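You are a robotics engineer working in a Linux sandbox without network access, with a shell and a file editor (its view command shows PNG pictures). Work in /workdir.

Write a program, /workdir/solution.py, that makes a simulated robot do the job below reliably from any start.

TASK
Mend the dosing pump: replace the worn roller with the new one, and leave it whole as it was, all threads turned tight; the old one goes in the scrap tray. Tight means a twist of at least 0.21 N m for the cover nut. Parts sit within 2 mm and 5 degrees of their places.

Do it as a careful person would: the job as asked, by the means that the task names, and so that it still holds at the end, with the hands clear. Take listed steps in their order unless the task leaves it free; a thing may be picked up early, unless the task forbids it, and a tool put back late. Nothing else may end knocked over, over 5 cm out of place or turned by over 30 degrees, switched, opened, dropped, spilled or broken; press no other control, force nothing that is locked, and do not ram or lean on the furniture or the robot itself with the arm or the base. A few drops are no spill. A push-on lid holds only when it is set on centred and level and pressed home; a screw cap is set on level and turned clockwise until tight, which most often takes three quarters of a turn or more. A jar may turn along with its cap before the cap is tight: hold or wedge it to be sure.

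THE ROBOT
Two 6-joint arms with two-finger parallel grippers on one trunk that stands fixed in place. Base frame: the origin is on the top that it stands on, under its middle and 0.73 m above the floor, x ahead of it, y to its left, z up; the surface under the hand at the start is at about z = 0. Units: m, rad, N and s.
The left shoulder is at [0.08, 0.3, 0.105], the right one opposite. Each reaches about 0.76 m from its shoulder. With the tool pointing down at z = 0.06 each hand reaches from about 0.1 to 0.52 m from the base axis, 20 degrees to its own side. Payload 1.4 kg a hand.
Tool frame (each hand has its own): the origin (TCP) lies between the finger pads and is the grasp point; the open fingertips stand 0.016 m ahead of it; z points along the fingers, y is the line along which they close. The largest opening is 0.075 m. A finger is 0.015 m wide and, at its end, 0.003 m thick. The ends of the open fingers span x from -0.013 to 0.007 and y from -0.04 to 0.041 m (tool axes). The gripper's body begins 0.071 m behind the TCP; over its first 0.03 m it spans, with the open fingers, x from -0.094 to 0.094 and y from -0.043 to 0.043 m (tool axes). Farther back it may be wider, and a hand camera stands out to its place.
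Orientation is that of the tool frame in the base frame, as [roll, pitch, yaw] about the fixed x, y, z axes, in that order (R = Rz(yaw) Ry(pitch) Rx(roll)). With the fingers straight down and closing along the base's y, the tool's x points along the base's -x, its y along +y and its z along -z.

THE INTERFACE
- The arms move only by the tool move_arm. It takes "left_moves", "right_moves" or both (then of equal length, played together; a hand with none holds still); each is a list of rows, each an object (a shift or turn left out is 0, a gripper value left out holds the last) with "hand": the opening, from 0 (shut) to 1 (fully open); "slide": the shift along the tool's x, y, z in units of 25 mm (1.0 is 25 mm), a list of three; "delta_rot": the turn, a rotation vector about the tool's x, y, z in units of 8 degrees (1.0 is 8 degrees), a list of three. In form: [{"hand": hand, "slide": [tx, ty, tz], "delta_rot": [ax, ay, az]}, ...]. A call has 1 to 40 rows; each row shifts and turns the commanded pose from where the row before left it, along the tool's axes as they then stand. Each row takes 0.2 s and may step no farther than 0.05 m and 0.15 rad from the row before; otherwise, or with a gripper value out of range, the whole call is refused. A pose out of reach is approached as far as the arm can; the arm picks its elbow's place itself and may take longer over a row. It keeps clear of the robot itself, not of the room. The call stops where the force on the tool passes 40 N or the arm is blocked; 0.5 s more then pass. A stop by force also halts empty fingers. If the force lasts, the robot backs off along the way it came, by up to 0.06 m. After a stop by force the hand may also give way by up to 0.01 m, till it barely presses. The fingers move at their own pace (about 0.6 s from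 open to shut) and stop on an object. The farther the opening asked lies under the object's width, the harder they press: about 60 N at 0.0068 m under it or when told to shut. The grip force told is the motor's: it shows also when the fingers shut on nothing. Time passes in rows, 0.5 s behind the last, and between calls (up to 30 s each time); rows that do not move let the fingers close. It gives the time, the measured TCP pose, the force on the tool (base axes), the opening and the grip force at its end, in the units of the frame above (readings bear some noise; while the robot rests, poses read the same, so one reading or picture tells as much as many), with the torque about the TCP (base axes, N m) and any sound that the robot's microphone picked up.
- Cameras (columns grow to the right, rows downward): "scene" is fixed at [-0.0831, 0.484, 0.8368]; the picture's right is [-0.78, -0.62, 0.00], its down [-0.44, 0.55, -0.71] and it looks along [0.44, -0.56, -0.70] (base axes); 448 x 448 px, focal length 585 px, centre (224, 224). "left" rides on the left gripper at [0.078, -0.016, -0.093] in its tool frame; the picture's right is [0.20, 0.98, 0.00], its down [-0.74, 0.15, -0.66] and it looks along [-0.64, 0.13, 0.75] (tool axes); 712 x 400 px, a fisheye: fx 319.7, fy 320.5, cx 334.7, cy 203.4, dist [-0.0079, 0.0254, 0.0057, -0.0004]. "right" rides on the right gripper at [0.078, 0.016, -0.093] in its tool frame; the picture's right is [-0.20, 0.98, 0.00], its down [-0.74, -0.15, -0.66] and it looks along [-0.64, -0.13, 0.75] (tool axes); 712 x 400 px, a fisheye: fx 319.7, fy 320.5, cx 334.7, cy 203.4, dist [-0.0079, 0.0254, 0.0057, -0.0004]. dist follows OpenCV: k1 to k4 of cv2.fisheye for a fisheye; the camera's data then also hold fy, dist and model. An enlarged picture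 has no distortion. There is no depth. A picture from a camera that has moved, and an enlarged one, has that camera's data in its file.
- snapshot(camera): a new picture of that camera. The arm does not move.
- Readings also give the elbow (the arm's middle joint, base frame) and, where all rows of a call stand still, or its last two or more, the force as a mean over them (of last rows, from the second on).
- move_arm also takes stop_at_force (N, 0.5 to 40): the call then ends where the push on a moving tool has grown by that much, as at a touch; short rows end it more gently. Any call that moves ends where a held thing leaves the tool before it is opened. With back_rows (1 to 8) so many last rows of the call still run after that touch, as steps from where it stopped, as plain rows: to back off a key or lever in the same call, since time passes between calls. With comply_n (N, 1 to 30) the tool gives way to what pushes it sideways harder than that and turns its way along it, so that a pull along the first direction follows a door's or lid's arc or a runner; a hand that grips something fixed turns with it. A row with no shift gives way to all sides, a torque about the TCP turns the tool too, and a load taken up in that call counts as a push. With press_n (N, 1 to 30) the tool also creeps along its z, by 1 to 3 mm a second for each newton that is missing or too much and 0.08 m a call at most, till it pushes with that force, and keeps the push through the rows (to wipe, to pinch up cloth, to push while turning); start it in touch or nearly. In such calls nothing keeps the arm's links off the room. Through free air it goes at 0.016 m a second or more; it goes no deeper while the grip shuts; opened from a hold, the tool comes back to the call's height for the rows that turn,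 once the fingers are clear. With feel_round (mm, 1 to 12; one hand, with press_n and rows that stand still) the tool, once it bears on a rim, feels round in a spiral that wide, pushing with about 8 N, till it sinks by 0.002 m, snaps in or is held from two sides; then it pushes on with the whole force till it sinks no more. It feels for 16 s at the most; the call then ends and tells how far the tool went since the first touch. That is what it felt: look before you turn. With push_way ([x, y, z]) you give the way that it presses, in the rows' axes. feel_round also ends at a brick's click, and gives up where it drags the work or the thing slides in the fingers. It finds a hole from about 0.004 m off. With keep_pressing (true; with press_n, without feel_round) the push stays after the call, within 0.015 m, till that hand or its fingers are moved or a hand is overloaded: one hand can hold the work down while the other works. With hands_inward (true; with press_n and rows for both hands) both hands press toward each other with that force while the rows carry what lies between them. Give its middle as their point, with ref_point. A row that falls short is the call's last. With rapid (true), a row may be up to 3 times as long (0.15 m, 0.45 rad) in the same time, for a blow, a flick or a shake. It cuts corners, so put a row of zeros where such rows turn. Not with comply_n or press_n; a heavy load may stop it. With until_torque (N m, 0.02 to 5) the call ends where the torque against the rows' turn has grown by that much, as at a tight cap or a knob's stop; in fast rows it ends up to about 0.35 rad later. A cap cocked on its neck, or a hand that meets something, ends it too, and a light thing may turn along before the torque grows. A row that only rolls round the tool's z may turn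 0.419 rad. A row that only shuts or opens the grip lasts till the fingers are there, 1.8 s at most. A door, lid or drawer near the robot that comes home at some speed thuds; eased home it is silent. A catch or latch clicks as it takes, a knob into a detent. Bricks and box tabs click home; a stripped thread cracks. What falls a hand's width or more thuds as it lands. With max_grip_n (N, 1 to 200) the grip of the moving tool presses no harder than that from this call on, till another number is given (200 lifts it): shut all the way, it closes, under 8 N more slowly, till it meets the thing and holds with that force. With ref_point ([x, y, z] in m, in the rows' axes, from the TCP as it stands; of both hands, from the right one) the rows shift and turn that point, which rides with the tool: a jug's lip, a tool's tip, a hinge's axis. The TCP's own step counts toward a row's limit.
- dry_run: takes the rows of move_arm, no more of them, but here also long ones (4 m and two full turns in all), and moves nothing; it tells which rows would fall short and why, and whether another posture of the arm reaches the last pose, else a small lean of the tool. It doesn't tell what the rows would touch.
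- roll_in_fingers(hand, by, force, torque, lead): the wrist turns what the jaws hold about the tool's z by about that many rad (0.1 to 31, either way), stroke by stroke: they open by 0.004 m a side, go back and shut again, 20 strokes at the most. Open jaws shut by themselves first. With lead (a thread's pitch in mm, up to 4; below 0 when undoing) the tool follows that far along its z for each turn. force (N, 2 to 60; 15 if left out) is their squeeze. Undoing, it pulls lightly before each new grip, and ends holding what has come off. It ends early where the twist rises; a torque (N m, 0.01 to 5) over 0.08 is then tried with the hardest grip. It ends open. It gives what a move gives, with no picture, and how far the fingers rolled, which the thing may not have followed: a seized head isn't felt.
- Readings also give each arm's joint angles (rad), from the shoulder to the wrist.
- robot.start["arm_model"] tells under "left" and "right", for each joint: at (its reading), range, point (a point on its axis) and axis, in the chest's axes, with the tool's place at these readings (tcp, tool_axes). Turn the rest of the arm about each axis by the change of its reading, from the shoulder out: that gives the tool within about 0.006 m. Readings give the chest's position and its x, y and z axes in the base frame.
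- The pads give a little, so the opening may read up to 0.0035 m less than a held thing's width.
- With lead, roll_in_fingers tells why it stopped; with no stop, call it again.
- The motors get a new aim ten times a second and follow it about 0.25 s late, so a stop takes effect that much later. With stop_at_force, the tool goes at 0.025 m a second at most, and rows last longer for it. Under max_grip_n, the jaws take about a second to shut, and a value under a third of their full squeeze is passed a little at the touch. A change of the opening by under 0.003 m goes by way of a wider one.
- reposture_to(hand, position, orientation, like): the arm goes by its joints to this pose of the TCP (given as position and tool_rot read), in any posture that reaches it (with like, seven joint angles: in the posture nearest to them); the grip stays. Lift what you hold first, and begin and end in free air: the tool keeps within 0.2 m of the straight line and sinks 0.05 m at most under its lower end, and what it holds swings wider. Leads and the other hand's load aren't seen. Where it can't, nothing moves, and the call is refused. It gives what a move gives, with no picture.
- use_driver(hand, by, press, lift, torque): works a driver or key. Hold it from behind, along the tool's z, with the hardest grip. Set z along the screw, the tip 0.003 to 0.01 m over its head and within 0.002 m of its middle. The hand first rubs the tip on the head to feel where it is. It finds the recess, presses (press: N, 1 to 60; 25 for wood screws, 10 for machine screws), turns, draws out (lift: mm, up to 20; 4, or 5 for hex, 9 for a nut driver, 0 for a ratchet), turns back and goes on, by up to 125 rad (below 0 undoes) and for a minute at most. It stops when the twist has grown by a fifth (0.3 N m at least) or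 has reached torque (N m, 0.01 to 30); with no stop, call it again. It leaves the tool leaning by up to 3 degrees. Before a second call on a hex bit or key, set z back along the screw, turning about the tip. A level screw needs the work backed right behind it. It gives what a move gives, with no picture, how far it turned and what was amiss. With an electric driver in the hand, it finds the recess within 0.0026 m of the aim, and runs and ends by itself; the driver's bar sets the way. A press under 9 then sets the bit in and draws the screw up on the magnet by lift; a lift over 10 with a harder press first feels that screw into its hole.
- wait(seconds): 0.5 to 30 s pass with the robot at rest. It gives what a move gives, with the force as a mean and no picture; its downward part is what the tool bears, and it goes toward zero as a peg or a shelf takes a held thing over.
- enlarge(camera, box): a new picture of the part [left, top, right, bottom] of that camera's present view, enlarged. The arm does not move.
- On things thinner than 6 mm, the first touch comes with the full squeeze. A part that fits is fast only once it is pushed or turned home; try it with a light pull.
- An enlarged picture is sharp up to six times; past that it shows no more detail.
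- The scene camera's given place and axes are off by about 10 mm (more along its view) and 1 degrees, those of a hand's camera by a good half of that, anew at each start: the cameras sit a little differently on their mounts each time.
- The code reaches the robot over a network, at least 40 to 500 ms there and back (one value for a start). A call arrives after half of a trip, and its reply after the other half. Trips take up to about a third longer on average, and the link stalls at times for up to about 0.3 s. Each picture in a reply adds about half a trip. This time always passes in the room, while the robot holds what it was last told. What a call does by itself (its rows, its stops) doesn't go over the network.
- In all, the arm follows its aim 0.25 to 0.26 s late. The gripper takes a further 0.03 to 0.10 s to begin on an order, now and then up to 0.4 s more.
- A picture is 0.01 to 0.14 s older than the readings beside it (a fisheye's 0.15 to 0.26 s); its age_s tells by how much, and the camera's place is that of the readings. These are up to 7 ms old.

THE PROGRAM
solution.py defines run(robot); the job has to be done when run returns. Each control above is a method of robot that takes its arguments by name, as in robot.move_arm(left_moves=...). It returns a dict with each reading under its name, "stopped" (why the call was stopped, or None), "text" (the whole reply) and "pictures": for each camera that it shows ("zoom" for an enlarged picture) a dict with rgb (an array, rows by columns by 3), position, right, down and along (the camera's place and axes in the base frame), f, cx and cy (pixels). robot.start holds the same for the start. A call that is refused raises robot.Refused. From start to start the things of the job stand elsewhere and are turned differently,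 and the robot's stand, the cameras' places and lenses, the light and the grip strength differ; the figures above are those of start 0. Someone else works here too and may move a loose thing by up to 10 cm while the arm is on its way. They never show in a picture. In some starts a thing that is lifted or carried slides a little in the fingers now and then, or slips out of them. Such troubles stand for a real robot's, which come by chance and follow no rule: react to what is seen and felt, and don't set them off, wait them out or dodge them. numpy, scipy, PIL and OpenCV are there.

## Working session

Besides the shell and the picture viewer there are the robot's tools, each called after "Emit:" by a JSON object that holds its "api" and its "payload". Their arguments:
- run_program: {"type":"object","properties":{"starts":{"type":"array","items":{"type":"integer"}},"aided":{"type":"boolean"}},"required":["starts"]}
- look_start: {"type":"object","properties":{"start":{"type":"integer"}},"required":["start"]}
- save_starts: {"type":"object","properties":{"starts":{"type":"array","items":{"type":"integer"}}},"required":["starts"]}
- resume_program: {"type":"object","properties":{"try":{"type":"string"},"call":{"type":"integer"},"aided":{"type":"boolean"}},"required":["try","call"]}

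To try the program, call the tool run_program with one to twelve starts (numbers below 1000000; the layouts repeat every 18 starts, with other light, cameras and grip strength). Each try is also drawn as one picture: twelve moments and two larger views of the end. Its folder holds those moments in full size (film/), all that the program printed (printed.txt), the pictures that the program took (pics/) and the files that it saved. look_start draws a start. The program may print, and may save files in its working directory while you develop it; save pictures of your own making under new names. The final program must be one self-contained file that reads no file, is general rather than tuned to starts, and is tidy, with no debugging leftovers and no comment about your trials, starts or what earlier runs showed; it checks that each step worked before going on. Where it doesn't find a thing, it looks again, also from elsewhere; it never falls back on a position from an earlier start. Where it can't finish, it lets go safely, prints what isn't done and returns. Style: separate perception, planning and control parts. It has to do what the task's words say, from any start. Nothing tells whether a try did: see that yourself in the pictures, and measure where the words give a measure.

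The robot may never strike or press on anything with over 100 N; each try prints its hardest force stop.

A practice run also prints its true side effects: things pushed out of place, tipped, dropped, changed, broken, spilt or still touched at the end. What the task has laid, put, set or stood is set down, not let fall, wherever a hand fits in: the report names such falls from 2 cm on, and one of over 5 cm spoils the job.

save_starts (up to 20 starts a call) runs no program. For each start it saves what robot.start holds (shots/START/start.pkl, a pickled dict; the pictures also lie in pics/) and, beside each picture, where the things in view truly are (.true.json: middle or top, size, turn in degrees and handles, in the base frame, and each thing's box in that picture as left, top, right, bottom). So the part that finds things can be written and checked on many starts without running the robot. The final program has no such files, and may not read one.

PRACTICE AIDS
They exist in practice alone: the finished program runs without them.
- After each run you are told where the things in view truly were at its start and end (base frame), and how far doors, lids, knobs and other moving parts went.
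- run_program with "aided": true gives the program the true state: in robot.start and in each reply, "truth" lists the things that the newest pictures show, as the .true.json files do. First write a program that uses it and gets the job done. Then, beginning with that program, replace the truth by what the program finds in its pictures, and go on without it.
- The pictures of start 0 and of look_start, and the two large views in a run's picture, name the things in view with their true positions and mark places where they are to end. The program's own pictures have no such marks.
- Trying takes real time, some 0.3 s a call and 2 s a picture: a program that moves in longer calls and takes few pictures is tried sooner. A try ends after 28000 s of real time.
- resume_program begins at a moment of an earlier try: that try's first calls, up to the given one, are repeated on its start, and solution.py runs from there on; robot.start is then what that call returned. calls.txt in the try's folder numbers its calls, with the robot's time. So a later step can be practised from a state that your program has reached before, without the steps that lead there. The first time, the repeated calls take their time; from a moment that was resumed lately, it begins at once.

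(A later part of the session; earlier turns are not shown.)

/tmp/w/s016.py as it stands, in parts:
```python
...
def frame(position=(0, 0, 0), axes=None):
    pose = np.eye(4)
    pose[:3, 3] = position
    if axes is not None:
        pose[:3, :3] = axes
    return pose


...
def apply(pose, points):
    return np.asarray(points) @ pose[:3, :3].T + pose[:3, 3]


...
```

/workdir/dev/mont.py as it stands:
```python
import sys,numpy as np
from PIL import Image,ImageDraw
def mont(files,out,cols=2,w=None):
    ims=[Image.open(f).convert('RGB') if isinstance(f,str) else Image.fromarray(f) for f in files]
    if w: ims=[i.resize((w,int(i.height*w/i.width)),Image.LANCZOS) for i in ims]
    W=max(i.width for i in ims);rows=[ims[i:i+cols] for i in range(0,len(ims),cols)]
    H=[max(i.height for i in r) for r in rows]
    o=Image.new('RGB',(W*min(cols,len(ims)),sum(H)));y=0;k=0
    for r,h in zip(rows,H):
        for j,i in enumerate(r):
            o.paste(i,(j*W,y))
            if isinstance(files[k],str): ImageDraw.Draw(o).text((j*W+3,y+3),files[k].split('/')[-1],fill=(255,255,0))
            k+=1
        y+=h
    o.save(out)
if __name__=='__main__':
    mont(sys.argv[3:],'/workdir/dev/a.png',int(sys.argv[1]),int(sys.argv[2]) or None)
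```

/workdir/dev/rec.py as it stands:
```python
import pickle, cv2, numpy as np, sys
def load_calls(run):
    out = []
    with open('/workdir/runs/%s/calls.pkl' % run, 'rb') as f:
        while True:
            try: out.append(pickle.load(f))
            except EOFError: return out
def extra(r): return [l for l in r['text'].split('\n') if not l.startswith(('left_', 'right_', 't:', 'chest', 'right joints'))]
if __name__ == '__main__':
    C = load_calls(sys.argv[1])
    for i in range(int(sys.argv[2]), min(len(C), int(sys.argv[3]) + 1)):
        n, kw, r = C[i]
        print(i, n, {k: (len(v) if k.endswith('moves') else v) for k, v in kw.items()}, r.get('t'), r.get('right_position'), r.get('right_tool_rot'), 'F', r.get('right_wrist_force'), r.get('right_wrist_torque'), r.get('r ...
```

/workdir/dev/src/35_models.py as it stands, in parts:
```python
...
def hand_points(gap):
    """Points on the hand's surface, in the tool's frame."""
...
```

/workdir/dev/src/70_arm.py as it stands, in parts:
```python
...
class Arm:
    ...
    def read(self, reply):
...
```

```bash
cd /workdir/runs; L(){ cut -c1-230 $1/log.txt | awk -v a=$2 -v b=$3 '$1>=a && $1<=b' | grep -v "> \|see_pump.*True"; }; L 021_start31 0 50; echo; L 021_start31 360 387
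```

```text
   0 STEP 0 0
   2 see_fingers True score 1.00 n 141 moved [-3.   1.8  1.2] [ 0.6  0.1 -0.1]
   5 find_pump False score 0.14 n 81 moved [ 14.1  35.4 -30.8] [0.2 0.6 0. ]
   8 find_pump False score 0.22 n 131 moved [ 45.1  34.1 -36.7] [-1.7 -4.4 -0. ]
  11 find_pump False score 0.37 n 160 moved [11.4 26.5 -2. ] [ 0.5 -0.1  0. ]
  14 find_pump False no fit
  16    reply: stopped in row 10 (right hand): the arm was blocked; the commanded pose is now the measured one ['the right forearm leant on something, up to 13 N', 'stops so far: 1', 'stopped in row 10 (right hand): the arm was bl
  16 PRINT Setback: the arm stopped: stopped in row 10 (right hand): the arm was blocked; the commanded pose is now the measured one.
  17 see_fingers True score 1.00 n 145 moved [-0. -0.  0.] [-0.1 -0.  -0. ]
  19    reply: None ['stops so far: 1']
  20 find_pump False score 0.12 n 51 moved [-1.9 -2.5  0.8] [-1.2  1.4  0. ]
  22    reply: None ['stops so far: 1']
  23 find_pump False score 0.23 n 138 moved [ 46.8  50.  -50.3] [ 2.  -3.2 -0. ]
  25    reply: None ['stops so far: 1']
  26 find_pump False score 0.24 n 142 moved [ 25.8  22.6 -28.9] [-2.  -3.7  0. ]
  28    reply: None ['stops so far: 1']
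  29 find_pump False score 0.33 n 183 moved [ 3.1  6.  -3.8] [1.1 0.9 0. ]
  31    reply: None ['stops so far: 1']
  32 find_pump False score 0.14 n 81 moved [ 0.5 -1.2  1. ] [-1.2  0.1 -0. ]
  34    reply: None ['stops so far: 1']
  35 find_pump False score 0.28 n 165 moved [ 0.4  0.8 -2.2] [0.1 0.4 0. ]
  37    reply: None ['stops so far: 1']
  38 find_pump False no fit
  40    reply: None ['stops so far: 1']
  41 find_pump False score 0.18 n 103 moved [ 0.9  1.5 -1.6] [-0.8  0.  -0. ]
  41 PRINT Setback: the pump was not found.
  42 see_fingers True score 0.97 n 140 moved [-0.  0. -0.] [ 0.  0. -0.]
  44    reply: None ['stops so far: 1']
  45 find_pump False score 0.13 n 67 moved [ 3.7  9.7 -2. ] [-0.1  1.7  0. ]
  47    reply: None ['stops so far: 1']
  48 find_pump False score 0.16 n 95 moved [ 25.4  22.6 -29.1] [ 2.2 -1.2 -0. ]
  50    reply: None ['stops so far: 1']

 360      reply: None ['stops so far: 1']
 361  see_seated cover 0.2 score 0.90 n 190 moved [-0.5 -0.4  0.2] [ 0.2 -0.2  0. ]
 361 STEP 9 45
 363     reply: None ['stops so far: 1']
 364  see_again cover nut True score 0.82 n 98 moved [ 0.3 -0.7  0.4] [ 0.  -0.1 -0. ] at [ -70.1 -162.5    8.3] yaw 40.0 tilt 0.0 | err [-5.1  1.5  0.3] true yaw -160.0 tilt 0
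 364  settle miss [ 2.4  0.4 -0.4] [-0.1 -0.4 -0.1] head 11.8
 365     reply: None ['stops so far: 1']
 366  see_again cover nut True score 0.81 n 98 moved [ 0.2  0.7 -0.5] [0.1 0.1 0. ] at [ -69.8 -161.8    7.8] yaw 40.0 tilt 0.0 | err [-4.8  2.2 -0.2] true yaw -160.0 tilt 0
 367     reply: None ['stops so far: 1']
 368     reply: None ['stops so far: 1']
 369     reply: None ['stops so far: 1']
 370     reply: None ['stops so far: 1']
 371     reply: None ['stops so far: 1']
 371  settle miss [-0.8  0.  -0.4] [-0.   0.1  0.1] head 11.8
 372    reply: None ['stops so far: 1']
 372 shut cover nut F [3.3, -0.1, -0.5] T [-0.03  0.04  0.01] gap 26.5 pitch 0.1
 373     reply: None ['stops so far: 1']
 374  see_load True score 0.87 n 72 moved [ 0.8  0.  -1.3] [ 0.  -1.2 -0. ] at [ -68.9 -161.7   31.7] yaw 40.1 tilt 1.4 | err [-3.9  1.3 -1.3] true yaw -160.0 tilt 0
 374    ! there is no clear way for the hand
 374   ! there is no clear way for the hand
 374  ! there is no clear way for the hand
 374 PRINT Setback: there is no clear way for the hand.
 375     reply: None ['stops so far: 1']
 375    ! there is no clear way for the hand
 375   ! there is no clear way for the hand
 375  ! there is no clear way for the hand
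 375 PRINT Setback: there is no clear way for the hand.
 375    ! there is no clear way for the hand
 375   ! there is no clear way for the hand
 375  ! there is no clear way for the hand
 375 PRINT Setback: there is no clear way for the hand.
 375    ! there is no clear way for the hand
 375   ! there is no clear way for the hand
 375  ! there is no clear way for the hand
 375 PRINT Setback: there is no clear way for the hand.
 375    ! there is no clear way for the hand
 375   ! there is no clear way for the hand
 375  ! there is no clear way for the hand
 375 PRINT Setback: there is no clear way for the hand.
 375    ! there is no clear way for the hand
 375   ! there is no clear way for the hand
 375  ! there is no clear way for the hand
 375 PRINT Setback: there is no clear way for the hand.
 375 STEP 10 47
 377     reply: None ['stops so far: 1']
 378  see_load True score 0.94 n 78 moved [ 0.1 -0.  -0.1] [-0.1 -0.1 -0. ] at [ -46.3 -159.7   39.2] yaw 46.2 tilt 0.3 | err [-3.3  1.3 -1.8] true yaw -154.0 tilt 1
 379     reply: None ['stops so far: 1']
 380     reply: None ['stops so far: 1']
 381     reply: None ['stops so far: 1']
 382      reply: None ['stops so far: 1']
 383      reply: None ['stops so far: 1']
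 384      reply: None ['stops so far: 1']
 385  see_again cover nut True score 0.83 n 101 moved [-2.8 -1.2  0.2] [ 0. -0. -0.] at [ -49.1 -161.     8.2] yaw 46.2 tilt 0.0 | err [-6.1  1.   0.2] true yaw -154.0 tilt 0
 387    reply: None ['stops so far: 1']
 387 PRINT Not done: put back and tighten the cover nut.
```

```bash
cd /workdir/runs; L(){ cut -c1-230 $1/log.txt | awk -v a=$2 -v b=$3 '$1>=a && $1<=b' | grep -v "> \|see_pump.*True"; }; L 021_start37 300 361; echo;  cd ../dev; python3 rec.py 021_start31 1 20 | cut -c1-260
```

```text
 300   see_load True score 0.88 n 126 moved [ 0.1  0.1 -0.1] [ 0. -0. -0.] at [-0.5 -0.1 94.3] yaw 60.0 tilt 0.1 | err [-0.5 -0.1  0.3] true yaw -90.0 tilt 0
 300   settle miss [-0.5 -0.1  1.4] [-0.1  0.1  0. ] head 63.5
 306  see_seated rotor disc 0.0 score 0.92 n 160 moved [-0.4 -0.1 -0.3] [-0.1  0.1  0. ]
 306 STEP 8 30
 309  see_again cover True score 0.88 n 206 moved [ 0.3 -0.5  0. ] [-0.2 -0.3 -0. ] at [  -3.  -189.5   32.5] yaw -34.7 tilt 0.0 | err [-0.  -1.5  0.5] true yaw -125.0 tilt 0
 309  settle miss [-1.6 -1.7 -0. ] [ 0.2  0.7 -0.4] head 12.5
 311  see_again cover True score 0.86 n 197 moved [ 0.   0.2 -0.2] [-0.2 -0.2  0. ] at [  -3.  -189.3   32.3] yaw -34.7 tilt 0.0 | err [ 0.  -1.3  0.3] true yaw -125.0 tilt 0
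 312  settle miss [-0.2  0.6 -1.4] [0.  0.3 0.1] head 12.5
 313 shut cover F [3.2, 1.1, 0.5] T [0.06 0.03 0.05] gap 26.9 pitch 19.9
 315  see_load True score 0.75 n 164 moved [ 0.1 -0.3  0.4] [-0.2 -0.4 -0. ] at [  -4.  -188.8   58. ] yaw -34.7 tilt 0.3 | err [-1.  -0.8  0. ] true yaw -125.0 tilt 0
 318   see_load True score 0.71 n 155 moved [-0.2 -0.1  0.1] [-0.1  0.1  0. ] at [ -1.6  -2.1 158.7] yaw 0.1 tilt 0.8 | err [-0.6 -1.1  0.7] true yaw -90.0 tilt 1
 321   settle miss [ 0.1  1.1 -0.5] [ 0.1 -0.1  0.1] head 47.2
 323   see_load True score 0.78 n 169 moved [ 0.4  0.1 -0. ] [ 0.1 -0.3 -0. ] at [ -1.5  -0.  106.1] yaw 0.1 tilt 0.5 | err [-0.5 -0.   0.1] true yaw -90.0 tilt 1
 328   settle miss [-0.7 -0.4 -0.3] [-0.1  0.2 -0.1] head 47.2
 331   see_load True score 0.80 n 163 moved [ 0.1  0.  -0.1] [0. 0. 0.] at [-1.  -1.3 92.4] yaw 0.0 tilt 0.5 | err [ 0.  -0.3  0.4] true yaw -90.0 tilt 1
 333   settle miss [-0.4 -0.4 -0.7] [-0.1  0.2  0. ] head 47.2
 339  see_seated cover 0.0 score 0.85 n 190 moved [ 0.4  0.2 -0. ] [ 0.1 -0.3 -0. ]
 339 STEP 9 33
 342  see_again cover nut True score 0.84 n 102 moved [ 0.4 -1.   0.4] [ 0.3  0.  -0. ] at [-148.1   43.4    9.9] yaw 84.0 tilt 0.0 | err [-0.1  0.4  1.9] true yaw -4.0 tilt 0
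 343  settle miss [-1.  1. -0.] [ 0.  -0.1  0.4] head 71.1
 345  see_again cover nut True score 0.82 n 99 moved [-0.7  1.1 -0.3] [ 0.3 -0.4  0. ] at [-148.8   44.5    9.6] yaw 84.0 tilt 0.0 | err [-0.8  1.5  1.6] true yaw -4.0 tilt 0
 346  settle miss [-0.  -0.2  0.6] [0.2 0.  0. ] head 71.1
 347 shut cover nut F [-0.5, 0.0, 1.0] T [-0.07  0.05  0.03] gap 25.6 pitch 0.2
 349  see_load True score 0.93 n 75 moved [ 0.6  1.1 -0.9] [ 1.4 -1.  -0. ] at [-146.9   47.8   32.2] yaw 83.8 tilt 1.9 | err [0.1 1.8 1.2] true yaw -4.0 tilt 1
 349    ! there is no clear way for the hand
 349   ! there is no clear way for the hand
 349  ! there is no clear way for the hand
 349 PRINT Setback: there is no clear way for the hand.
 350    ! there is no clear way for the hand
 350   ! there is no clear way for the hand
 350  ! there is no clear way for the hand
 350 PRINT Setback: there is no clear way for the hand.
 350    ! there is no clear way for the hand
 350   ! there is no clear way for the hand
 350  ! there is no clear way for the hand
 350 PRINT Setback: there is no clear way for the hand.
 350    ! there is no clear way for the hand
 350   ! there is no clear way for the hand
 350  ! there is no clear way for the hand
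 350 PRINT Setback: there is no clear way for the hand.
 350    ! there is no clear way for the hand
 350   ! there is no clear way for the hand
 350  ! there is no clear way for the hand
 350 PRINT Setback: there is no clear way for the hand.
 350    ! there is no clear way for the hand
 350   ! there is no clear way for the hand
 350  ! there is no clear way for the hand
 350 PRINT Setback: there is no clear way for the hand.
 350 STEP 10 35
 353  see_load True score 0.93 n 75 moved [ 0.1  0.1 -0.1] [-0.1 -0.3 -0. ] at [-145.3   46.3   37.8] yaw 78.3 tilt 0.5 | err [-0.3  1.3 -0.2] true yaw -9.0 tilt 2
 359  see_again cover nut True score 0.83 n 100 moved [-1.2 -2.   2.3] [ 0.6 -0.1  0. ] at [-146.    46.7   10.3] yaw 78.4 tilt 0.0 | err [-2.   0.7  2.3] true yaw -9.0 tilt 0
 361 PRINT Not done: put back and tighten the cover nut.

1 move_arm {'right_moves': 8} 2.3 [0.2695, -0.2946, 0.145] [3.136, 0.264, 3.135] F [2.2, -2.0, 1.3] [0.04, -0.03, 0.04] 0.0749 []
2 enlarge {'camera': 'right', 'box': [195, 70, 472, 347]} None None None F None None None 
3 dry_run {'right_moves': 8} None None None F None None None ['every row is in reach']
4 move_arm {'right_moves': 8} 5.8 [0.2103, -0.1715, 0.1875] [3.142, 0.316, -2.421] F [-0.7, -1.5, -3.4] [0.1, -0.03, 0.06] 0.0749 []
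5 enlarge {'camera': 'right', 'box': [135, 0, 535, 400]} None None None F None None None 
6 dry_run {'right_moves': 11} None None None F None None None ['every row is in reach']
7 move_arm {'right_moves': 11} 10.8 [0.1447, -0.1213, 0.1842] [2.861, 0.098, 3.035] F [2.0, 0.0, 2.0] [-0.03, -0.05, 0.04] 0.0749 []
8 enlarge {'camera': 'right', 'box': [135, 0, 535, 400]} None None None F None None None 
9 dry_run {'right_moves': 10} None None None F None None None ['every row is in reach']
10 move_arm {'right_moves': 10} 15.3 [0.2677, -0.1254, 0.1835] [-3.138, 0.314, -2.443] F [-1.2, -0.8, 0.2] [-0.01, 0.16, 0.03] 0.0749 []
11 enlarge {'camera': 'right', 'box': [135, 0, 535, 400]} None None None F None None None 
12 dry_run {'right_moves': 10} None None None F None None None ['every row is in reach']
13 move_arm {'right_moves': 10} 19.8 [0.2589, -0.3358, 0.1863] [-2.839, 0.109, -2.084] F [1.1, 1.8, 1.8] [0.01, -0.03, -0.02] 0.0749 []
14 enlarge {'camera': 'right', 'box': [135, 0, 535, 400]} None None None F None None None 
15 dry_run {'right_moves': 13} None None None F None None None ['every row is in reach']
16 move_arm {'right_moves': 13} 23.4 [0.2157, -0.1814, 0.1839] [-2.852, 0.112, -1.234] F [-0.1, 1.0, 0.5] [-0.06, 0.02, -0.02] 0.0749 ['the right forearm leant on something, up to 13 N', 'stops so far: 1', 'stopped in row 10 (right hand): the arm was blocked; 
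17 enlarge {'camera': 'right', 'box': [194, 64, 478, 348]} None None None F None None None 
18 dry_run {'right_moves': 11} None None None F None None None ['every row is in reach']
19 move_arm {'right_moves': 11} 27.3 [0.2142, -0.1724, 0.1847] [-3.14, 0.316, -2.447] F [-1.7, -0.6, -3.4] [-0.05, 0.02, -0.01] 0.0749 ['stops so far: 1']
20 enlarge {'camera': 'right', 'box': [135, 0, 535, 400]} None None None F None None None 
```

```bash
cd /workdir/runs; L(){ cut -c1-230 $1/log.txt | awk -v a=$2 -v b=$3 '$1>=a && $1<=b' | grep -v "> \|see_pump.*True\|stops so far"; }; L 021_start31 50 100; cd 021_start31/ov; python3 /workdir/dev/mont.py 3 520 $(ls *findpump* | head -4) $(ls *findpump* | tail -2)
```

```text
  51 find_pump True score 0.78 n 501 moved [ 0.1 -0.   0.1] [0.1 0.  1.7]
  51 find new roller no fit unknown true [  10. -125.   12.] tilt 0
  51 find scrap tray no fit unknown true [-105.  189.   14.] tilt 0
  51 STEP 1 17
  53 find new roller score 0.88 n 92 moved [ 0.7  0.3 -0.1] [-0.1 -0.2  0. ] at [   9.4 -125.7   11.9] yaw -1.8 tilt 0.0 | err [-0.6 -0.7 -0.1] true yaw -131.0 tilt 0
  53 find scrap tray no fit at [-105.6  189.8   14. ] yaw -1.8 tilt 0.0 | err [-0.6  0.8  0. ] true yaw 177.0 tilt 0
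  59 STEP 2 19
  62   see_seated cover nut 0.4 score 0.75 n 95 moved [-0.3 -0.2  0.4] [ 0.2 -0.3 -0. ]
  62   see_again cover nut True  at [  0.    0.  117.4] yaw 0.0 tilt 0.0 | err [0.  0.  0.4] true yaw -90.0 tilt 0
  62   settle miss [-1.5  1.5 -0. ] [-0.   0.   0.2] head 31.8
  64   see_seated cover nut 0.5 score 0.71 n 89 moved [-0.6 -0.4  0.1] [ 0.1 -0.2 -0. ]
  64   see_again cover nut True  at [  0.    0.  117.5] yaw 0.0 tilt 0.0 | err [0.  0.  0.5] true yaw -90.0 tilt 0
  65   settle miss [ 0.3 -0.3 -1.5] [-0.1  0.2  0. ] head 31.8
  66  swing bias 0.0 miss [ 1.  -1.1  2.1] head -20.6 0.2 F [-3.0, -3.4, -2.3] T [ 0.09 -0.02  0.03] gap 37.8
  68  settle miss [ 0.4 -1.4  0.7] [-0.  -0.1 -0. ] head -20.8
  69  shut cover nut F [0.9, -0.5, 1.4] T [0.05 0.14 0.  ] gap 25.0 pitch 15.1
  70  swing bias 2.5 miss [-0.3  3.1  0.5] head 99.3 0.1 F [-8.1, -5.1, -7.5] T [ 0.19 -0.49 -0.08] gap 25.0
  71  swing bias 9.0 miss [0.1 2.1 0.7] head 99.5 0.3 F [-6.5, -3.6, -7.8] T [ 0.11 -0.5  -0.07] gap 25.0
  72  swing bias 0.0 miss [0.2 2.8 0.4] head 99.5 0.0 F [5.1, 5.1, 6.5] T [-0.16  0.29 -0.03] gap 25.0
  74  swing bias 0.0 miss [ 1.3 -1.  -0.1] head -21.3 -0.4 F [-3.1, -3.5, -2.8] T [ 0.08 -0.04  0.01] gap 37.8
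  75  settle miss [ 0.9 -0.8 -0.2] [-0.  -0.1  0.1] head -20.8
  76  shut cover nut F [-0.3, -1.4, -0.1] T [ 0.07  0.04 -0.05] gap 26.5 pitch 15.1
  77  swing bias 2.5 miss [-0.2  3.3 -0.4] head 99.4 0.2 F [-5.3, -2.9, -4.3] T [ 0.13 -0.24 -0.03] gap 26.5
  78  swing bias 9.0 miss [-0.2  2.7 -0.3] head 99.6 0.5 F [-7.1, -3.3, -8.3] T [ 0.19 -0.46 -0.1 ] gap 26.5
  79  swing bias 0.0 miss [ 0.2  3.1 -0.5] head 99.6 0.0 F [4.2, 5.2, 3.9] T [-0.27  0.22 -0.02] gap 26.5
  81  swing bias 0.0 miss [-0.1 -1.3  0.5] head -21.0 -0.1 F [-4.5, -4.4, -2.1] T [ 0.    0.   -0.01] gap 38.6
  81  settle miss [-0.1 -1.3  0.5] [ 0.   0.  -0.1] head -20.8
  82  shut cover nut F [-2.6, -3.6, -0.6] T [ 0.27 -0.12  0.04] gap 26.5 pitch 15.0
  83  swing bias 2.5 miss [-0.3  2.1  0.4] head 99.0 -0.2 F [-2.9, -1.5, -0.5] T [-0.03  0.06 -0.05] gap 26.5
  84  swing bias 9.0 miss [-0.1  1.5  0.6] head 99.7 0.5 F [-10.4, -5.8, -7.7] T [ 0.2  -0.62  0.1 ] gap 26.5
  85  swing bias 0.0 miss [-0.2  1.6  0.1] head 99.7 0.1 F [5.2, 5.4, 4.8] T [-0.13  0.34  0.01] gap 26.5
  87  swing bias 0.0 miss [ 0.9 -1.9  0.9] head -21.1 -0.2 F [-1.9, -2.7, -2.2] T [ 0.04 -0.07  0.06] gap 37.4
  88  settle miss [-0.6 -0.   0.4] [-0.1  0.1 -0.2] head -20.8
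  89  shut cover nut F [-1.7, -3.3, -0.5] T [ 0.12 -0.17  0.05] gap 25.4 pitch 14.8
  90  swing bias 2.5 miss [0.1 1.  0.1] head 99.4 0.2 F [-3.7, -2.8, -2.8] T [-0.01 -0.04 -0.02] gap 25.0
  91  swing bias 9.0 miss [0.1 1.  0.2] head 99.5 0.3 F [-6.4, -3.1, -6.3] T [-0.1  -0.12 -0.06] gap 25.0
  92  swing bias 0.0 miss [-0.1  0.9 -0.3] head 99.4 -0.0 F [4.5, 3.7, 3.5] T [-0.14 -0.17 -0.06] gap 25.0
  94  swing bias 0.0 miss [ 0.3 -1.8  0.1] head -21.0 -0.2 F [-3.9, -5.1, -3.7] T [ 0.08 -0.05  0.09] gap 38.2
  95  settle miss [ 0.2 -1.   0.2] [ 0.  -0.  -0.3] head -20.8
  96  shut cover nut F [-2.0, -3.6, -0.2] T [ 0.23 -0.07  0.  ] gap 26.5 pitch 15.0
  97  swing bias 2.5 miss [-0.1  2.2  0.1] head 99.2 -0.0 F [-3.6, -1.7, -0.6] T [-0.07  0.15 -0.03] gap 26.5
  98  swing bias 9.0 miss [0.2 1.9 0.2] head 99.6 0.4 F [-6.6, -3.8, -5.3] T [ 0.17 -0.38 -0.07] gap 26.5
  99  swing bias 0.0 miss [ 0.3  2.1 -0.2] head 99.6 0.0 F [4.9, 6.6, 5.0] T [-0.25  0.33 -0.04] gap 26.5
```

View /workdir/dev/a.png

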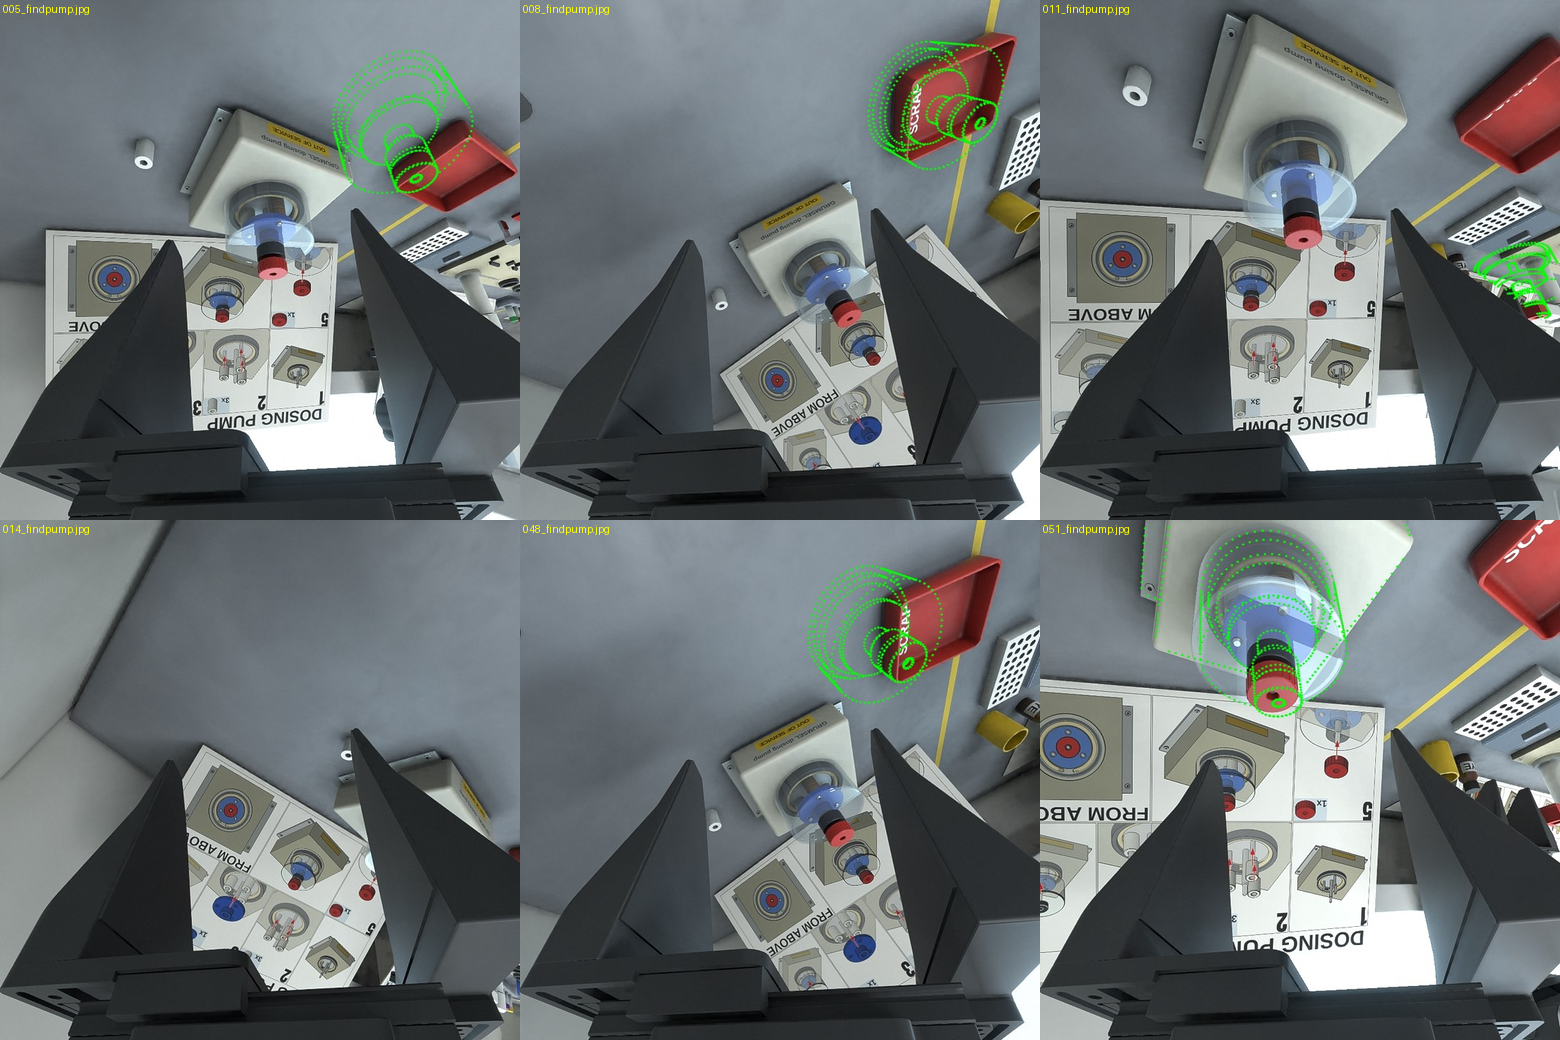

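```bash
cd /workdir/dev; python3 - <<'E'
from rec import *
C=load_calls('021_start31')
for i,(n,kw,r) in enumerate(C[:52]):
    if n=='move_arm': print(i,len(kw['right_moves']),r['right_position'],r['right_tool_rot'],r['right_joint angles'],r['right_elbow'])
print(C[16][2]['text'])
print(C[0][2]['arm_model']['right']['range'])
E
grep -l "leant\|blocked" ../runs/0[12]*/log.txt; cat replay.py; cat lib.py
```

```text
1 8 [0.2695, -0.2946, 0.145] [3.136, 0.264, 3.135] [0.021, -0.312, 0.0, 1.997, 1.194, 1.573, 0.028] [-0.0009, -0.301, 0.3558]
4 8 [0.2103, -0.1715, 0.1875] [3.142, 0.316, -2.421] [0.707, -0.368, 0.0, 1.864, 1.33, 1.567, -0.012] [0.0032, -0.349, 0.3511]
7 11 [0.1447, -0.1213, 0.1842] [2.861, 0.098, 3.035] [0.878, -0.443, 0.0, 1.953, 1.344, 1.496, 0.981] [0.0011, -0.3719, 0.3439]
10 10 [0.2677, -0.1254, 0.1835] [-3.138, 0.314, -2.443] [0.702, -0.101, 0.0, 1.681, 1.248, 1.576, 0.003] [0.055, -0.3039, 0.368]
13 10 [0.2589, -0.3358, 0.1863] [-2.839, 0.109, -2.084] [0.068, -0.445, 0.0, 1.951, 1.326, 1.648, -0.984] [-0.034, -0.3061, 0.3428]
16 13 [0.2157, -0.1814, 0.1839] [-2.852, 0.112, -1.234] [0.897, -0.468, 0.0, 1.969, 1.337, 1.634, -1.004] [-0.002, -0.377, 0.3411]
19 11 [0.2142, -0.1724, 0.1847] [-3.14, 0.316, -2.447] [0.693, -0.361, 0.0, 1.871, 1.316, 1.573, -0.002] [0.003, -0.3469, 0.3521]
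22 10 [0.1452, -0.1192, 0.1848] [2.848, 0.105, 3.032] [0.883, -0.449, 0.0, 1.955, 1.332, 1.496, 0.988] [0.0002, -0.3731, 0.3431]
25 11 [0.2029, 0.0065, 0.1861] [-3.138, 0.318, -2.013] [1.136, 0.154, 0.0, 1.408, 1.262, 1.576, 0.005] [0.085, -0.2451, 0.366]
28 12 [0.2536, -0.2471, 0.187] [-3.138, 0.324, -2.873] [0.269, -0.365, 0.0, 1.864, 1.318, 1.573, -0.002] [-0.012, -0.3199, 0.3522]
31 23 [0.1458, -0.1219, 0.1847] [-2.848, 0.101, -0.771] [1.375, -0.456, 0.0, 1.96, 1.337, 1.648, -0.991] [0.041, -0.3939, 0.342]
34 37 [0.22, -0.1675, 0.1878] [2.836, 0.108, 2.604] [0.45, -0.426, 0.0, 1.934, 1.319, 1.491, 0.984] [-0.0201, -0.339, 0.3449]
37 9 [0.2559, -0.3369, 0.1839] [2.847, 0.112, 1.703] [-0.428, -0.457, 0.0, 1.963, 1.326, 1.508, 1.004] [-0.0278, -0.26, 0.3419]
40 39 [0.1424, -0.1219, 0.182] [-2.871, 0.091, -0.759] [1.389, -0.442, 0.0, 1.958, 1.349, 1.644, -0.991] [0.0429, -0.391, 0.3441]
44 21 [0.214, -0.1696, 0.1848] [3.138, 0.318, -2.44] [0.698, -0.356, 0.0, 1.868, 1.314, 1.566, -0.003] [0.0049, -0.3461, 0.3518]
47 10 [0.1447, -0.1184, 0.1854] [2.838, 0.106, 3.036] [0.885, -0.454, 0.0, 1.958, 1.326, 1.492, 0.984] [-0.0009, -0.374, 0.3421]
50 10 [0.3194, -0.0791, 0.1859] [3.141, 0.318, -2.442] [0.705, 0.162, 0.0, 1.398, 1.262, 1.573, 0.005] [0.108, -0.2591, 0.366]
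t: 23.4
left_position: [0.3998, 0.2939, 0.1064]
left_tool_rot: [-3.129, 0.0, -3.14]
left_wrist_force: [-1.1, -0.4, -0.9]
left_wrist_torque: [0.02, -0.02, 0.0]
left_finger_gap: 0.0749
left_grasp_force: 0.1
left_joint angles: [0.01, 0.436, 0.0, 1.365, 1.34, 1.559, 0.012]
left_elbow: [0.1921, 0.299, 0.3438]
right_position: [0.2157, -0.1814, 0.1839]
right_tool_rot: [-2.852, 0.112, -1.234]
right_wrist_force: [-0.1, 1.0, 0.5]
right_wrist_torque: [-0.06, 0.02, -0.02]
right_finger_gap: 0.0749
right_grasp_force: 0.1
right_joint angles: [0.897, -0.468, 0.0, 1.969, 1.337, 1.634, -1.004]
right_elbow: [-0.002, -0.377, 0.3411]
right joints allow a turn about the tool's z of: [3.491, -1.047]
the right forearm leant on something, up to 13 N
chest position: [0.0, 0.0001, 0.1049]
chest axes: [[1.0, 0.0, 0.0], [0.0, 1.0, 0.0], [0.0, 0.0, 1.0]]
stops so far: 1
stopped in row 10 (right hand): the arm was blocked; the commanded pose is now the measured one
[[-2.58309, 3.01942], [-1.53589, 2.05949], [0.0, 0.0], [0.03491, 3.05433], [-1.53589, 1.53589], [0.03491, 3.10669], [-2.05949, 2.05949]]
../runs/021_start31/log.txt
exec(open('/workdir/dev/lib.py').read()); os.chdir('/tmp/w')
import json, time
sys.path.insert(0,'/workdir/dev'); from mont import mont
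def layout(s):
    T = {}
    for f in glob.glob(f'/workdir/shots/{s % 18}/pics/*.true.json'):
        j = json.load(open(f))
        for t in (j if isinstance(j, list) else j.get('things', j)):
            if t['name'] == 'roller' and t['centre'][2] > .03: continue
            T[t['name']] = t
    if 'scrap' in T: T['scrap tray'] = {'centre': T['scrap']['top'], 'yaw': T['scrap']['yaw']}
    return T
def views(run):
    """yields (call number, hand, view) for each picture of a run, with the arm's state fed from the record"""
    C = load_calls(f'/workdir/runs/{run}/calls.pkl')
    class R: start = decoded(C[0][2])
    a = Arm(R, 'right'); h = Hand(a, Bench())
    for n, (name, kw, r) in enumerate(C):
        if name == 'move_arm': a.read(r)
        if name == 'enlarge':
            R.enlarge = staticmethod(lambda **k: decoded(r)); yield n, h, kw
import glob, os
os.makedirs('/tmp/w', exist_ok=True)
for _p in sorted(glob.glob('/workdir/dev/src/*.py')) + ['/workdir/dev/devtools.py']:
    exec(compile(open(_p).read(), _p, 'exec'))
```

View /workdir/runs/021_start31/film.png

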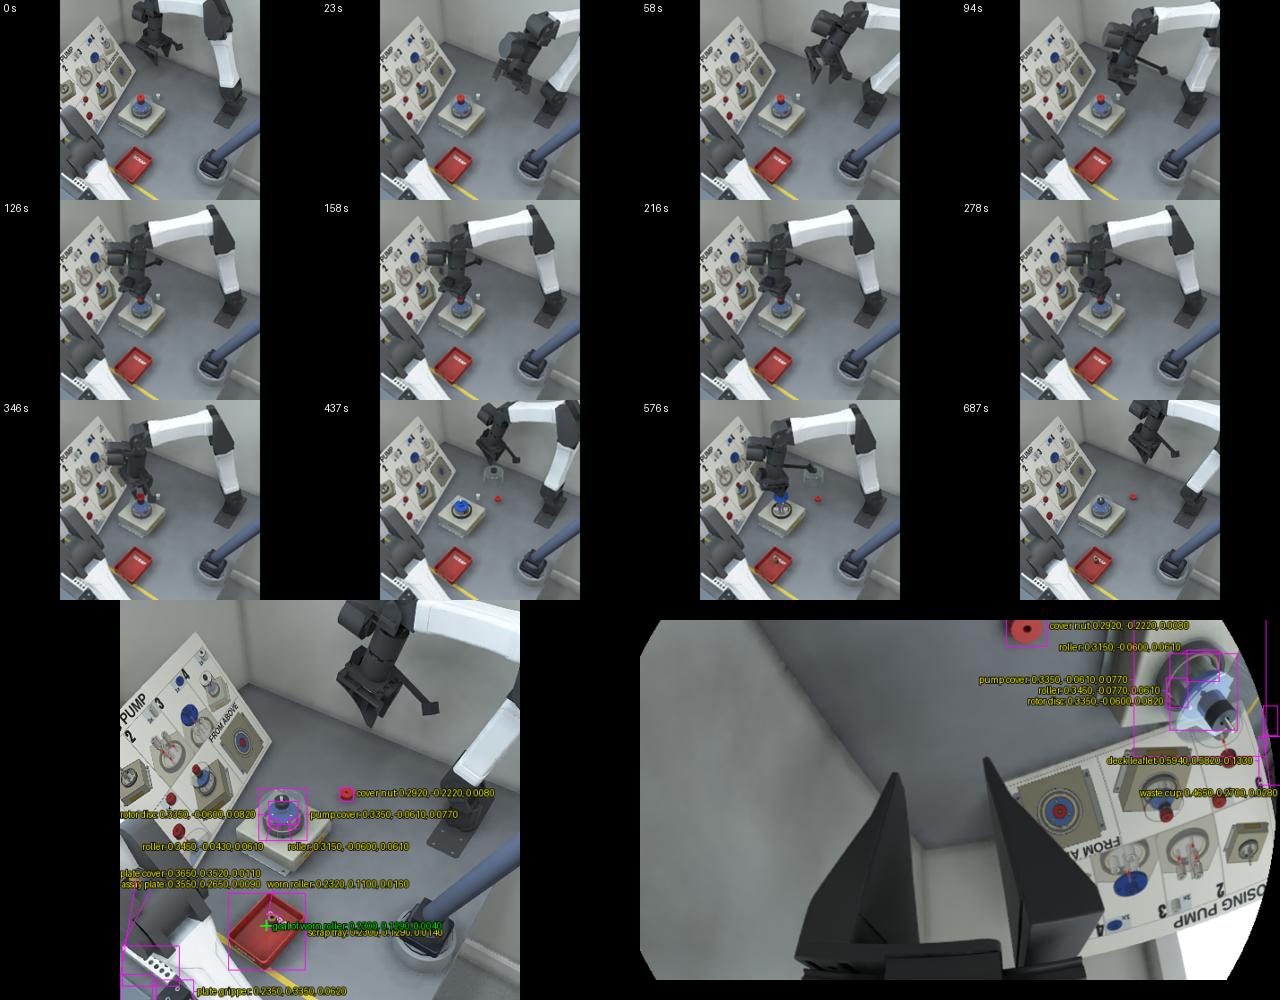

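```bash
cd /workdir/dev; ls ../runs/021_start31/film | head -30; python3 mont.py 2 780 ../runs/021_start31/film/$(ls ../runs/021_start31/film | sed -n 1p) ../runs/021_start31/film/$(ls ../runs/021_start31/film | sed -n 2p) ../start0/pics/000_right.png ../start0/pics/000_left.png
```

```text
00_0s.png
01_23s.png
02_58s.png
03_94s.png
04_126s.png
05_158s.png
06_216s.png
07_278s.png
08_346s.png
09_437s.png
10_576s.png
11_687s.png
```

View /workdir/dev/a.png

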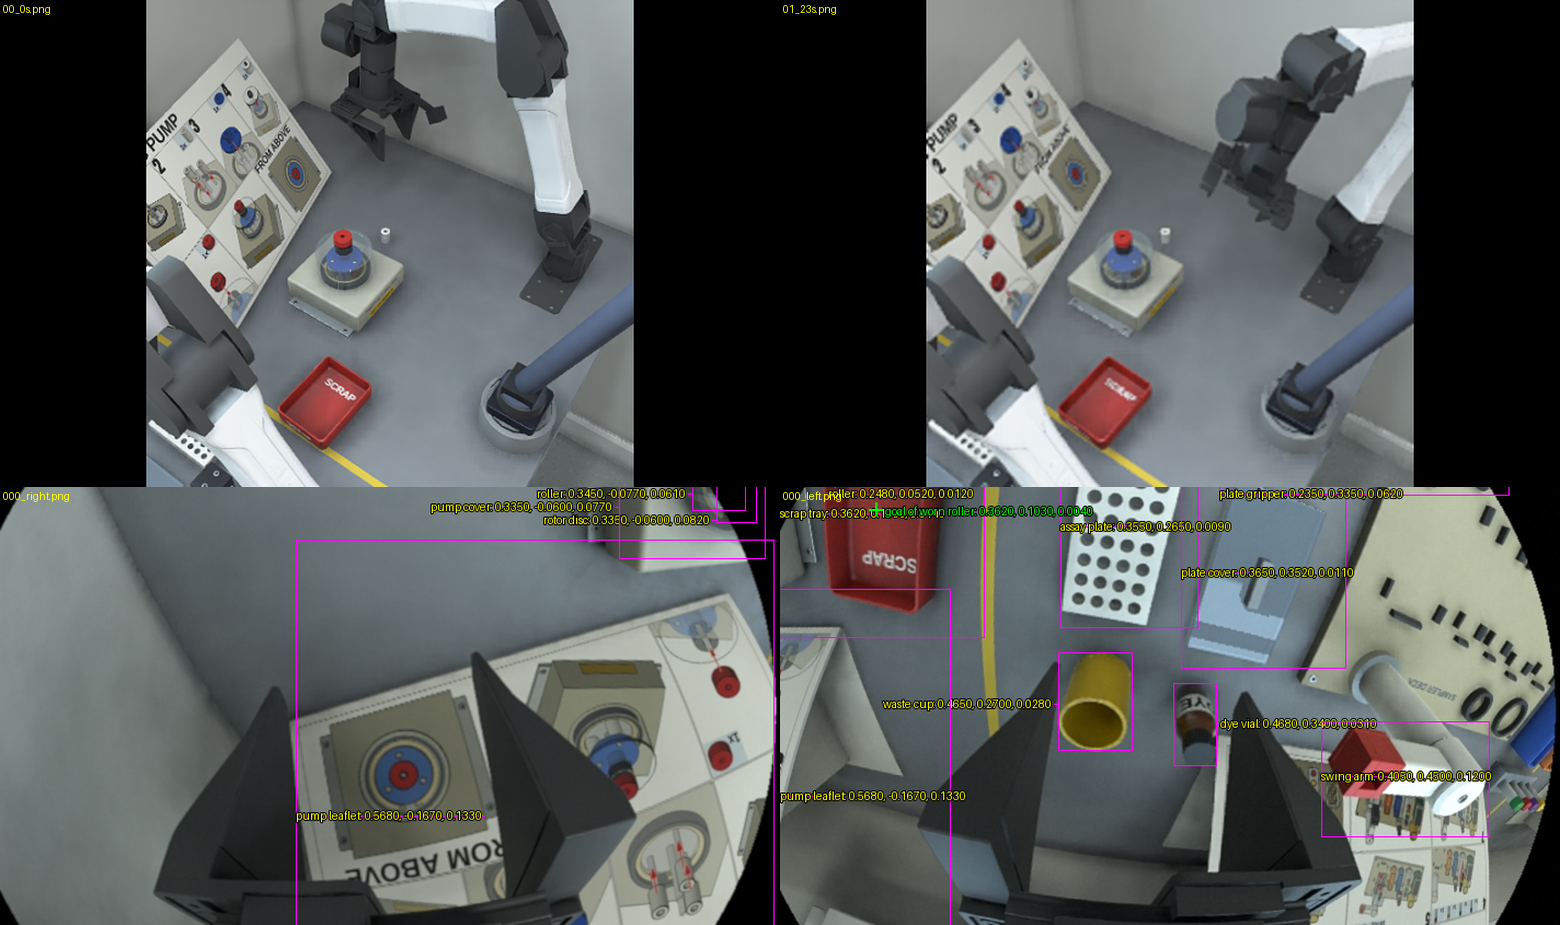

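```bash
cd /workdir/dev; python3 - <<'E'
from rec import *
import numpy as np, cv2
C=load_calls('021_start31')
p=C[0][2]['pictures']['scene']
im=cv2.imdecode(p['rgb'],-1)
cv2.imwrite('a.png',cv2.resize(im[...,::-1],None,fx=2.5,fy=2.5,interpolation=cv2.INTER_CUBIC))
def ray(u,v,z=0):
    d=np.array(p['along'])+np.array(p['right'])*(u-p['cx'])/p['f']+np.array(p['down'])*(v-p['cy'])/p['f']
    o=np.array(p['position']); return (o+d*(z-o[2])/d[2]).round(3)
for uv in [(143,92),(250,135),(355,180),(440,222)]: print(uv,ray(*uv))
m=C[0][2]['arm_model']['right']; print(m['point'],m['axis'])
E
```

```text
(143, 92) [ 0.723 -0.4    0.   ]
(250, 135) [ 0.428 -0.412 -0.   ]
(355, 180) [ 0.178 -0.414  0.   ]
(440, 222) [-0.004 -0.402  0.   ]
[[0.06, -0.3, -0.0409], [0.08, -0.2998, 0.0], [0.08, -0.2998, 0.0], [0.1985, -0.2988, 0.2359], [0.4496, -0.2966, 0.2599], [0.4866, -0.2963, 0.1846], [0.446, -0.2963, 0.1507]] [[0.0, 0.0, 1.0], [-0.0088, 1.0, 0.0], [0.0, 0.0, 0.0], [-0.0088, 1.0, 0.0], [-0.0088, 1.0, 0.0], [-0.9994, -0.0088, 0.0329], [-0.0329, 0.0074, -0.9994]]
```

View /workdir/dev/a.png

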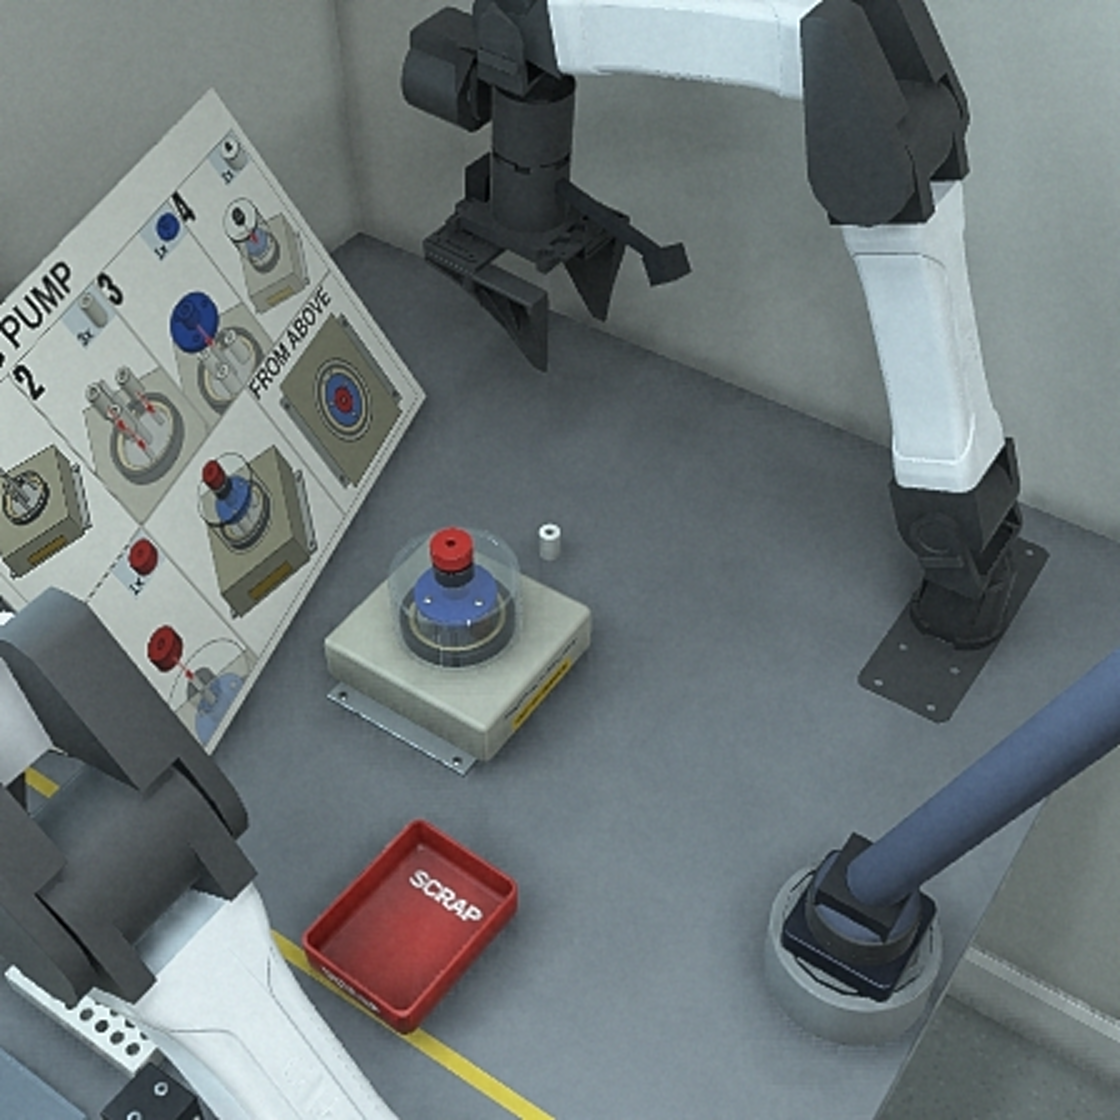

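```bash
cd /workdir/dev; cat > t12.py <<'E'
exec(open('/workdir/dev/lib.py').read())
import sys
for run in sorted(glob.glob('/workdir/runs/019_*')+glob.glob('/workdir/runs/02*_*')):
    C=load_calls(run+'/calls.pkl'); M=[(i,r) for i,(n,k,r) in enumerate(C) if n=='move_arm']
    el=np.array([r['right_elbow'] for i,r in M]); J=np.array([r['right_joint angles'] for i,r in M])
    hy=[]
    for i,r in M:
        T=frame(r['right_position'],Rotation.from_euler('xyz',r['right_tool_rot']).as_matrix()); P=apply(T,hand_points(r['right_finger_gap'])); hy.append((P[:,1].min(),P[:,0].max()))
    hy=np.array(hy); py=[t['centre'][1] for c in C[:80] for t in c[2].get('truth',[]) if t['name']=='cover nut'][0]
    k=el[:,1].argmin(); j=hy[:,0].argmin()
    print(run[-11:],'pump y %.2f'%py,'elbow min y %.3f x %.3f at %d'%(el[k,1],el[k,0],M[k][0]),'J2 min %.2f'%J[:,1].min(),'hand min y %.3f (rel %.3f) at %d'%(hy[j,0],hy[j,0]-py,M[j][0]),'max x %.3f'%hy[:,1].max())
E
python3 t12.py
```

```text
/019_start1 pump y -0.06 elbow min y -0.347 x 0.003 at 4 J2 min -0.36 hand min y -0.454 (rel -0.394) at 257 max x 0.513
019_start10 pump y -0.11 elbow min y -0.355 x -0.005 at 6 J2 min -0.41 hand min y -0.462 (rel -0.352) at 224 max x 0.446
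019_start12 pump y -0.06 elbow min y -0.349 x 0.004 at 591 J2 min -0.37 hand min y -0.430 (rel -0.370) at 120 max x 0.495
/019_start2 pump y -0.11 elbow min y -0.354 x -0.003 at 6 J2 min -0.44 hand min y -0.478 (rel -0.368) at 221 max x 0.437
020_start14 pump y -0.06 elbow min y -0.348 x 0.003 at 4 J2 min -0.37 hand min y -0.423 (rel -0.363) at 224 max x 0.489
020_start16 pump y -0.06 elbow min y -0.347 x 0.003 at 4 J2 min -0.36 hand min y -0.409 (rel -0.349) at 264 max x 0.474
020_start18 pump y -0.06 elbow min y -0.347 x 0.003 at 4 J2 min -0.37 hand min y -0.449 (rel -0.389) at 260 max x 0.476
020_start21 pump y -0.11 elbow min y -0.375 x 0.002 at 15 J2 min -0.45 hand min y -0.490 (rel -0.380) at 235 max x 0.486
020_start22 pump y -0.11 elbow min y -0.375 x 0.006 at 246 J2 min -0.46 hand min y -0.501 (rel -0.391) at 235 max x 0.420
020_start24 pump y -0.16 elbow min y -0.372 x 0.001 at 10 J2 min -0.46 hand min y -0.498 (rel -0.338) at 148 max x 0.497
020_start25 pump y -0.11 elbow min y -0.359 x -0.011 at 9 J2 min -0.44 hand min y -0.392 (rel -0.282) at 228 max x 0.412
020_start26 pump y -0.06 elbow min y -0.373 x -0.001 at 10 J2 min -0.45 hand min y -0.426 (rel -0.366) at 317 max x 0.462
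020_start27 pump y -0.06 elbow min y -0.346 x 0.004 at 4 J2 min -0.36 hand min y -0.391 (rel -0.331) at 479 max x 0.488
020_start29 pump y -0.06 elbow min y -0.347 x 0.018 at 6 J2 min -0.36 hand min y -0.459 (rel -0.399) at 197 max x 0.469
021_start30 pump y -0.06 elbow min y -0.347 x 0.004 at 4 J2 min -0.36 hand min y -0.432 (rel -0.372) at 114 max x 0.496
021_start31 pump y -0.06 elbow min y -0.394 x 0.041 at 31 J2 min -0.47 hand min y -0.444 (rel -0.384) at 13 max x 0.458
021_start32 pump y -0.06 elbow min y -0.347 x 0.003 at 4 J2 min -0.36 hand min y -0.421 (rel -0.361) at 246 max x 0.491
021_start33 pump y -0.06 elbow min y -0.348 x 0.004 at 4 J2 min -0.36 hand min y -0.460 (rel -0.400) at 152 max x 0.503
021_start34 pump y -0.06 elbow min y -0.346 x 0.004 at 4 J2 min -0.36 hand min y -0.464 (rel -0.404) at 169 max x 0.487
021_start35 pump y -0.06 elbow min y -0.373 x -0.002 at 15 J2 min -0.46 hand min y -0.393 (rel -0.333) at 567 max x 0.506
021_start36 pump y -0.06 elbow min y -0.347 x 0.004 at 4 J2 min -0.36 hand min y -0.400 (rel -0.340) at 292 max x 0.490
021_start37 pump y -0.06 elbow min y -0.374 x -0.001 at 7 J2 min -0.45 hand min y -0.397 (rel -0.337) at 361 max x 0.511
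021_start38 pump y -0.11 elbow min y -0.374 x -0.000 at 10 J2 min -0.45 hand min y -0.472 (rel -0.362) at 124 max x 0.440
021_start39 pump y -0.11 elbow min y -0.376 x -0.001 at 15 J2 min -0.46 hand min y -0.480 (rel -0.370) at 224 max x 0.484
021_start40 pump y -0.11 elbow min y -0.355 x -0.008 at 6 J2 min -0.42 hand min y -0.469 (rel -0.359) at 234 max x 0.429
021_start41 pump y -0.06 elbow min y -0.347 x 0.004 at 4 J2 min -0.36 hand min y -0.447 (rel -0.387) at 261 max x 0.462
```

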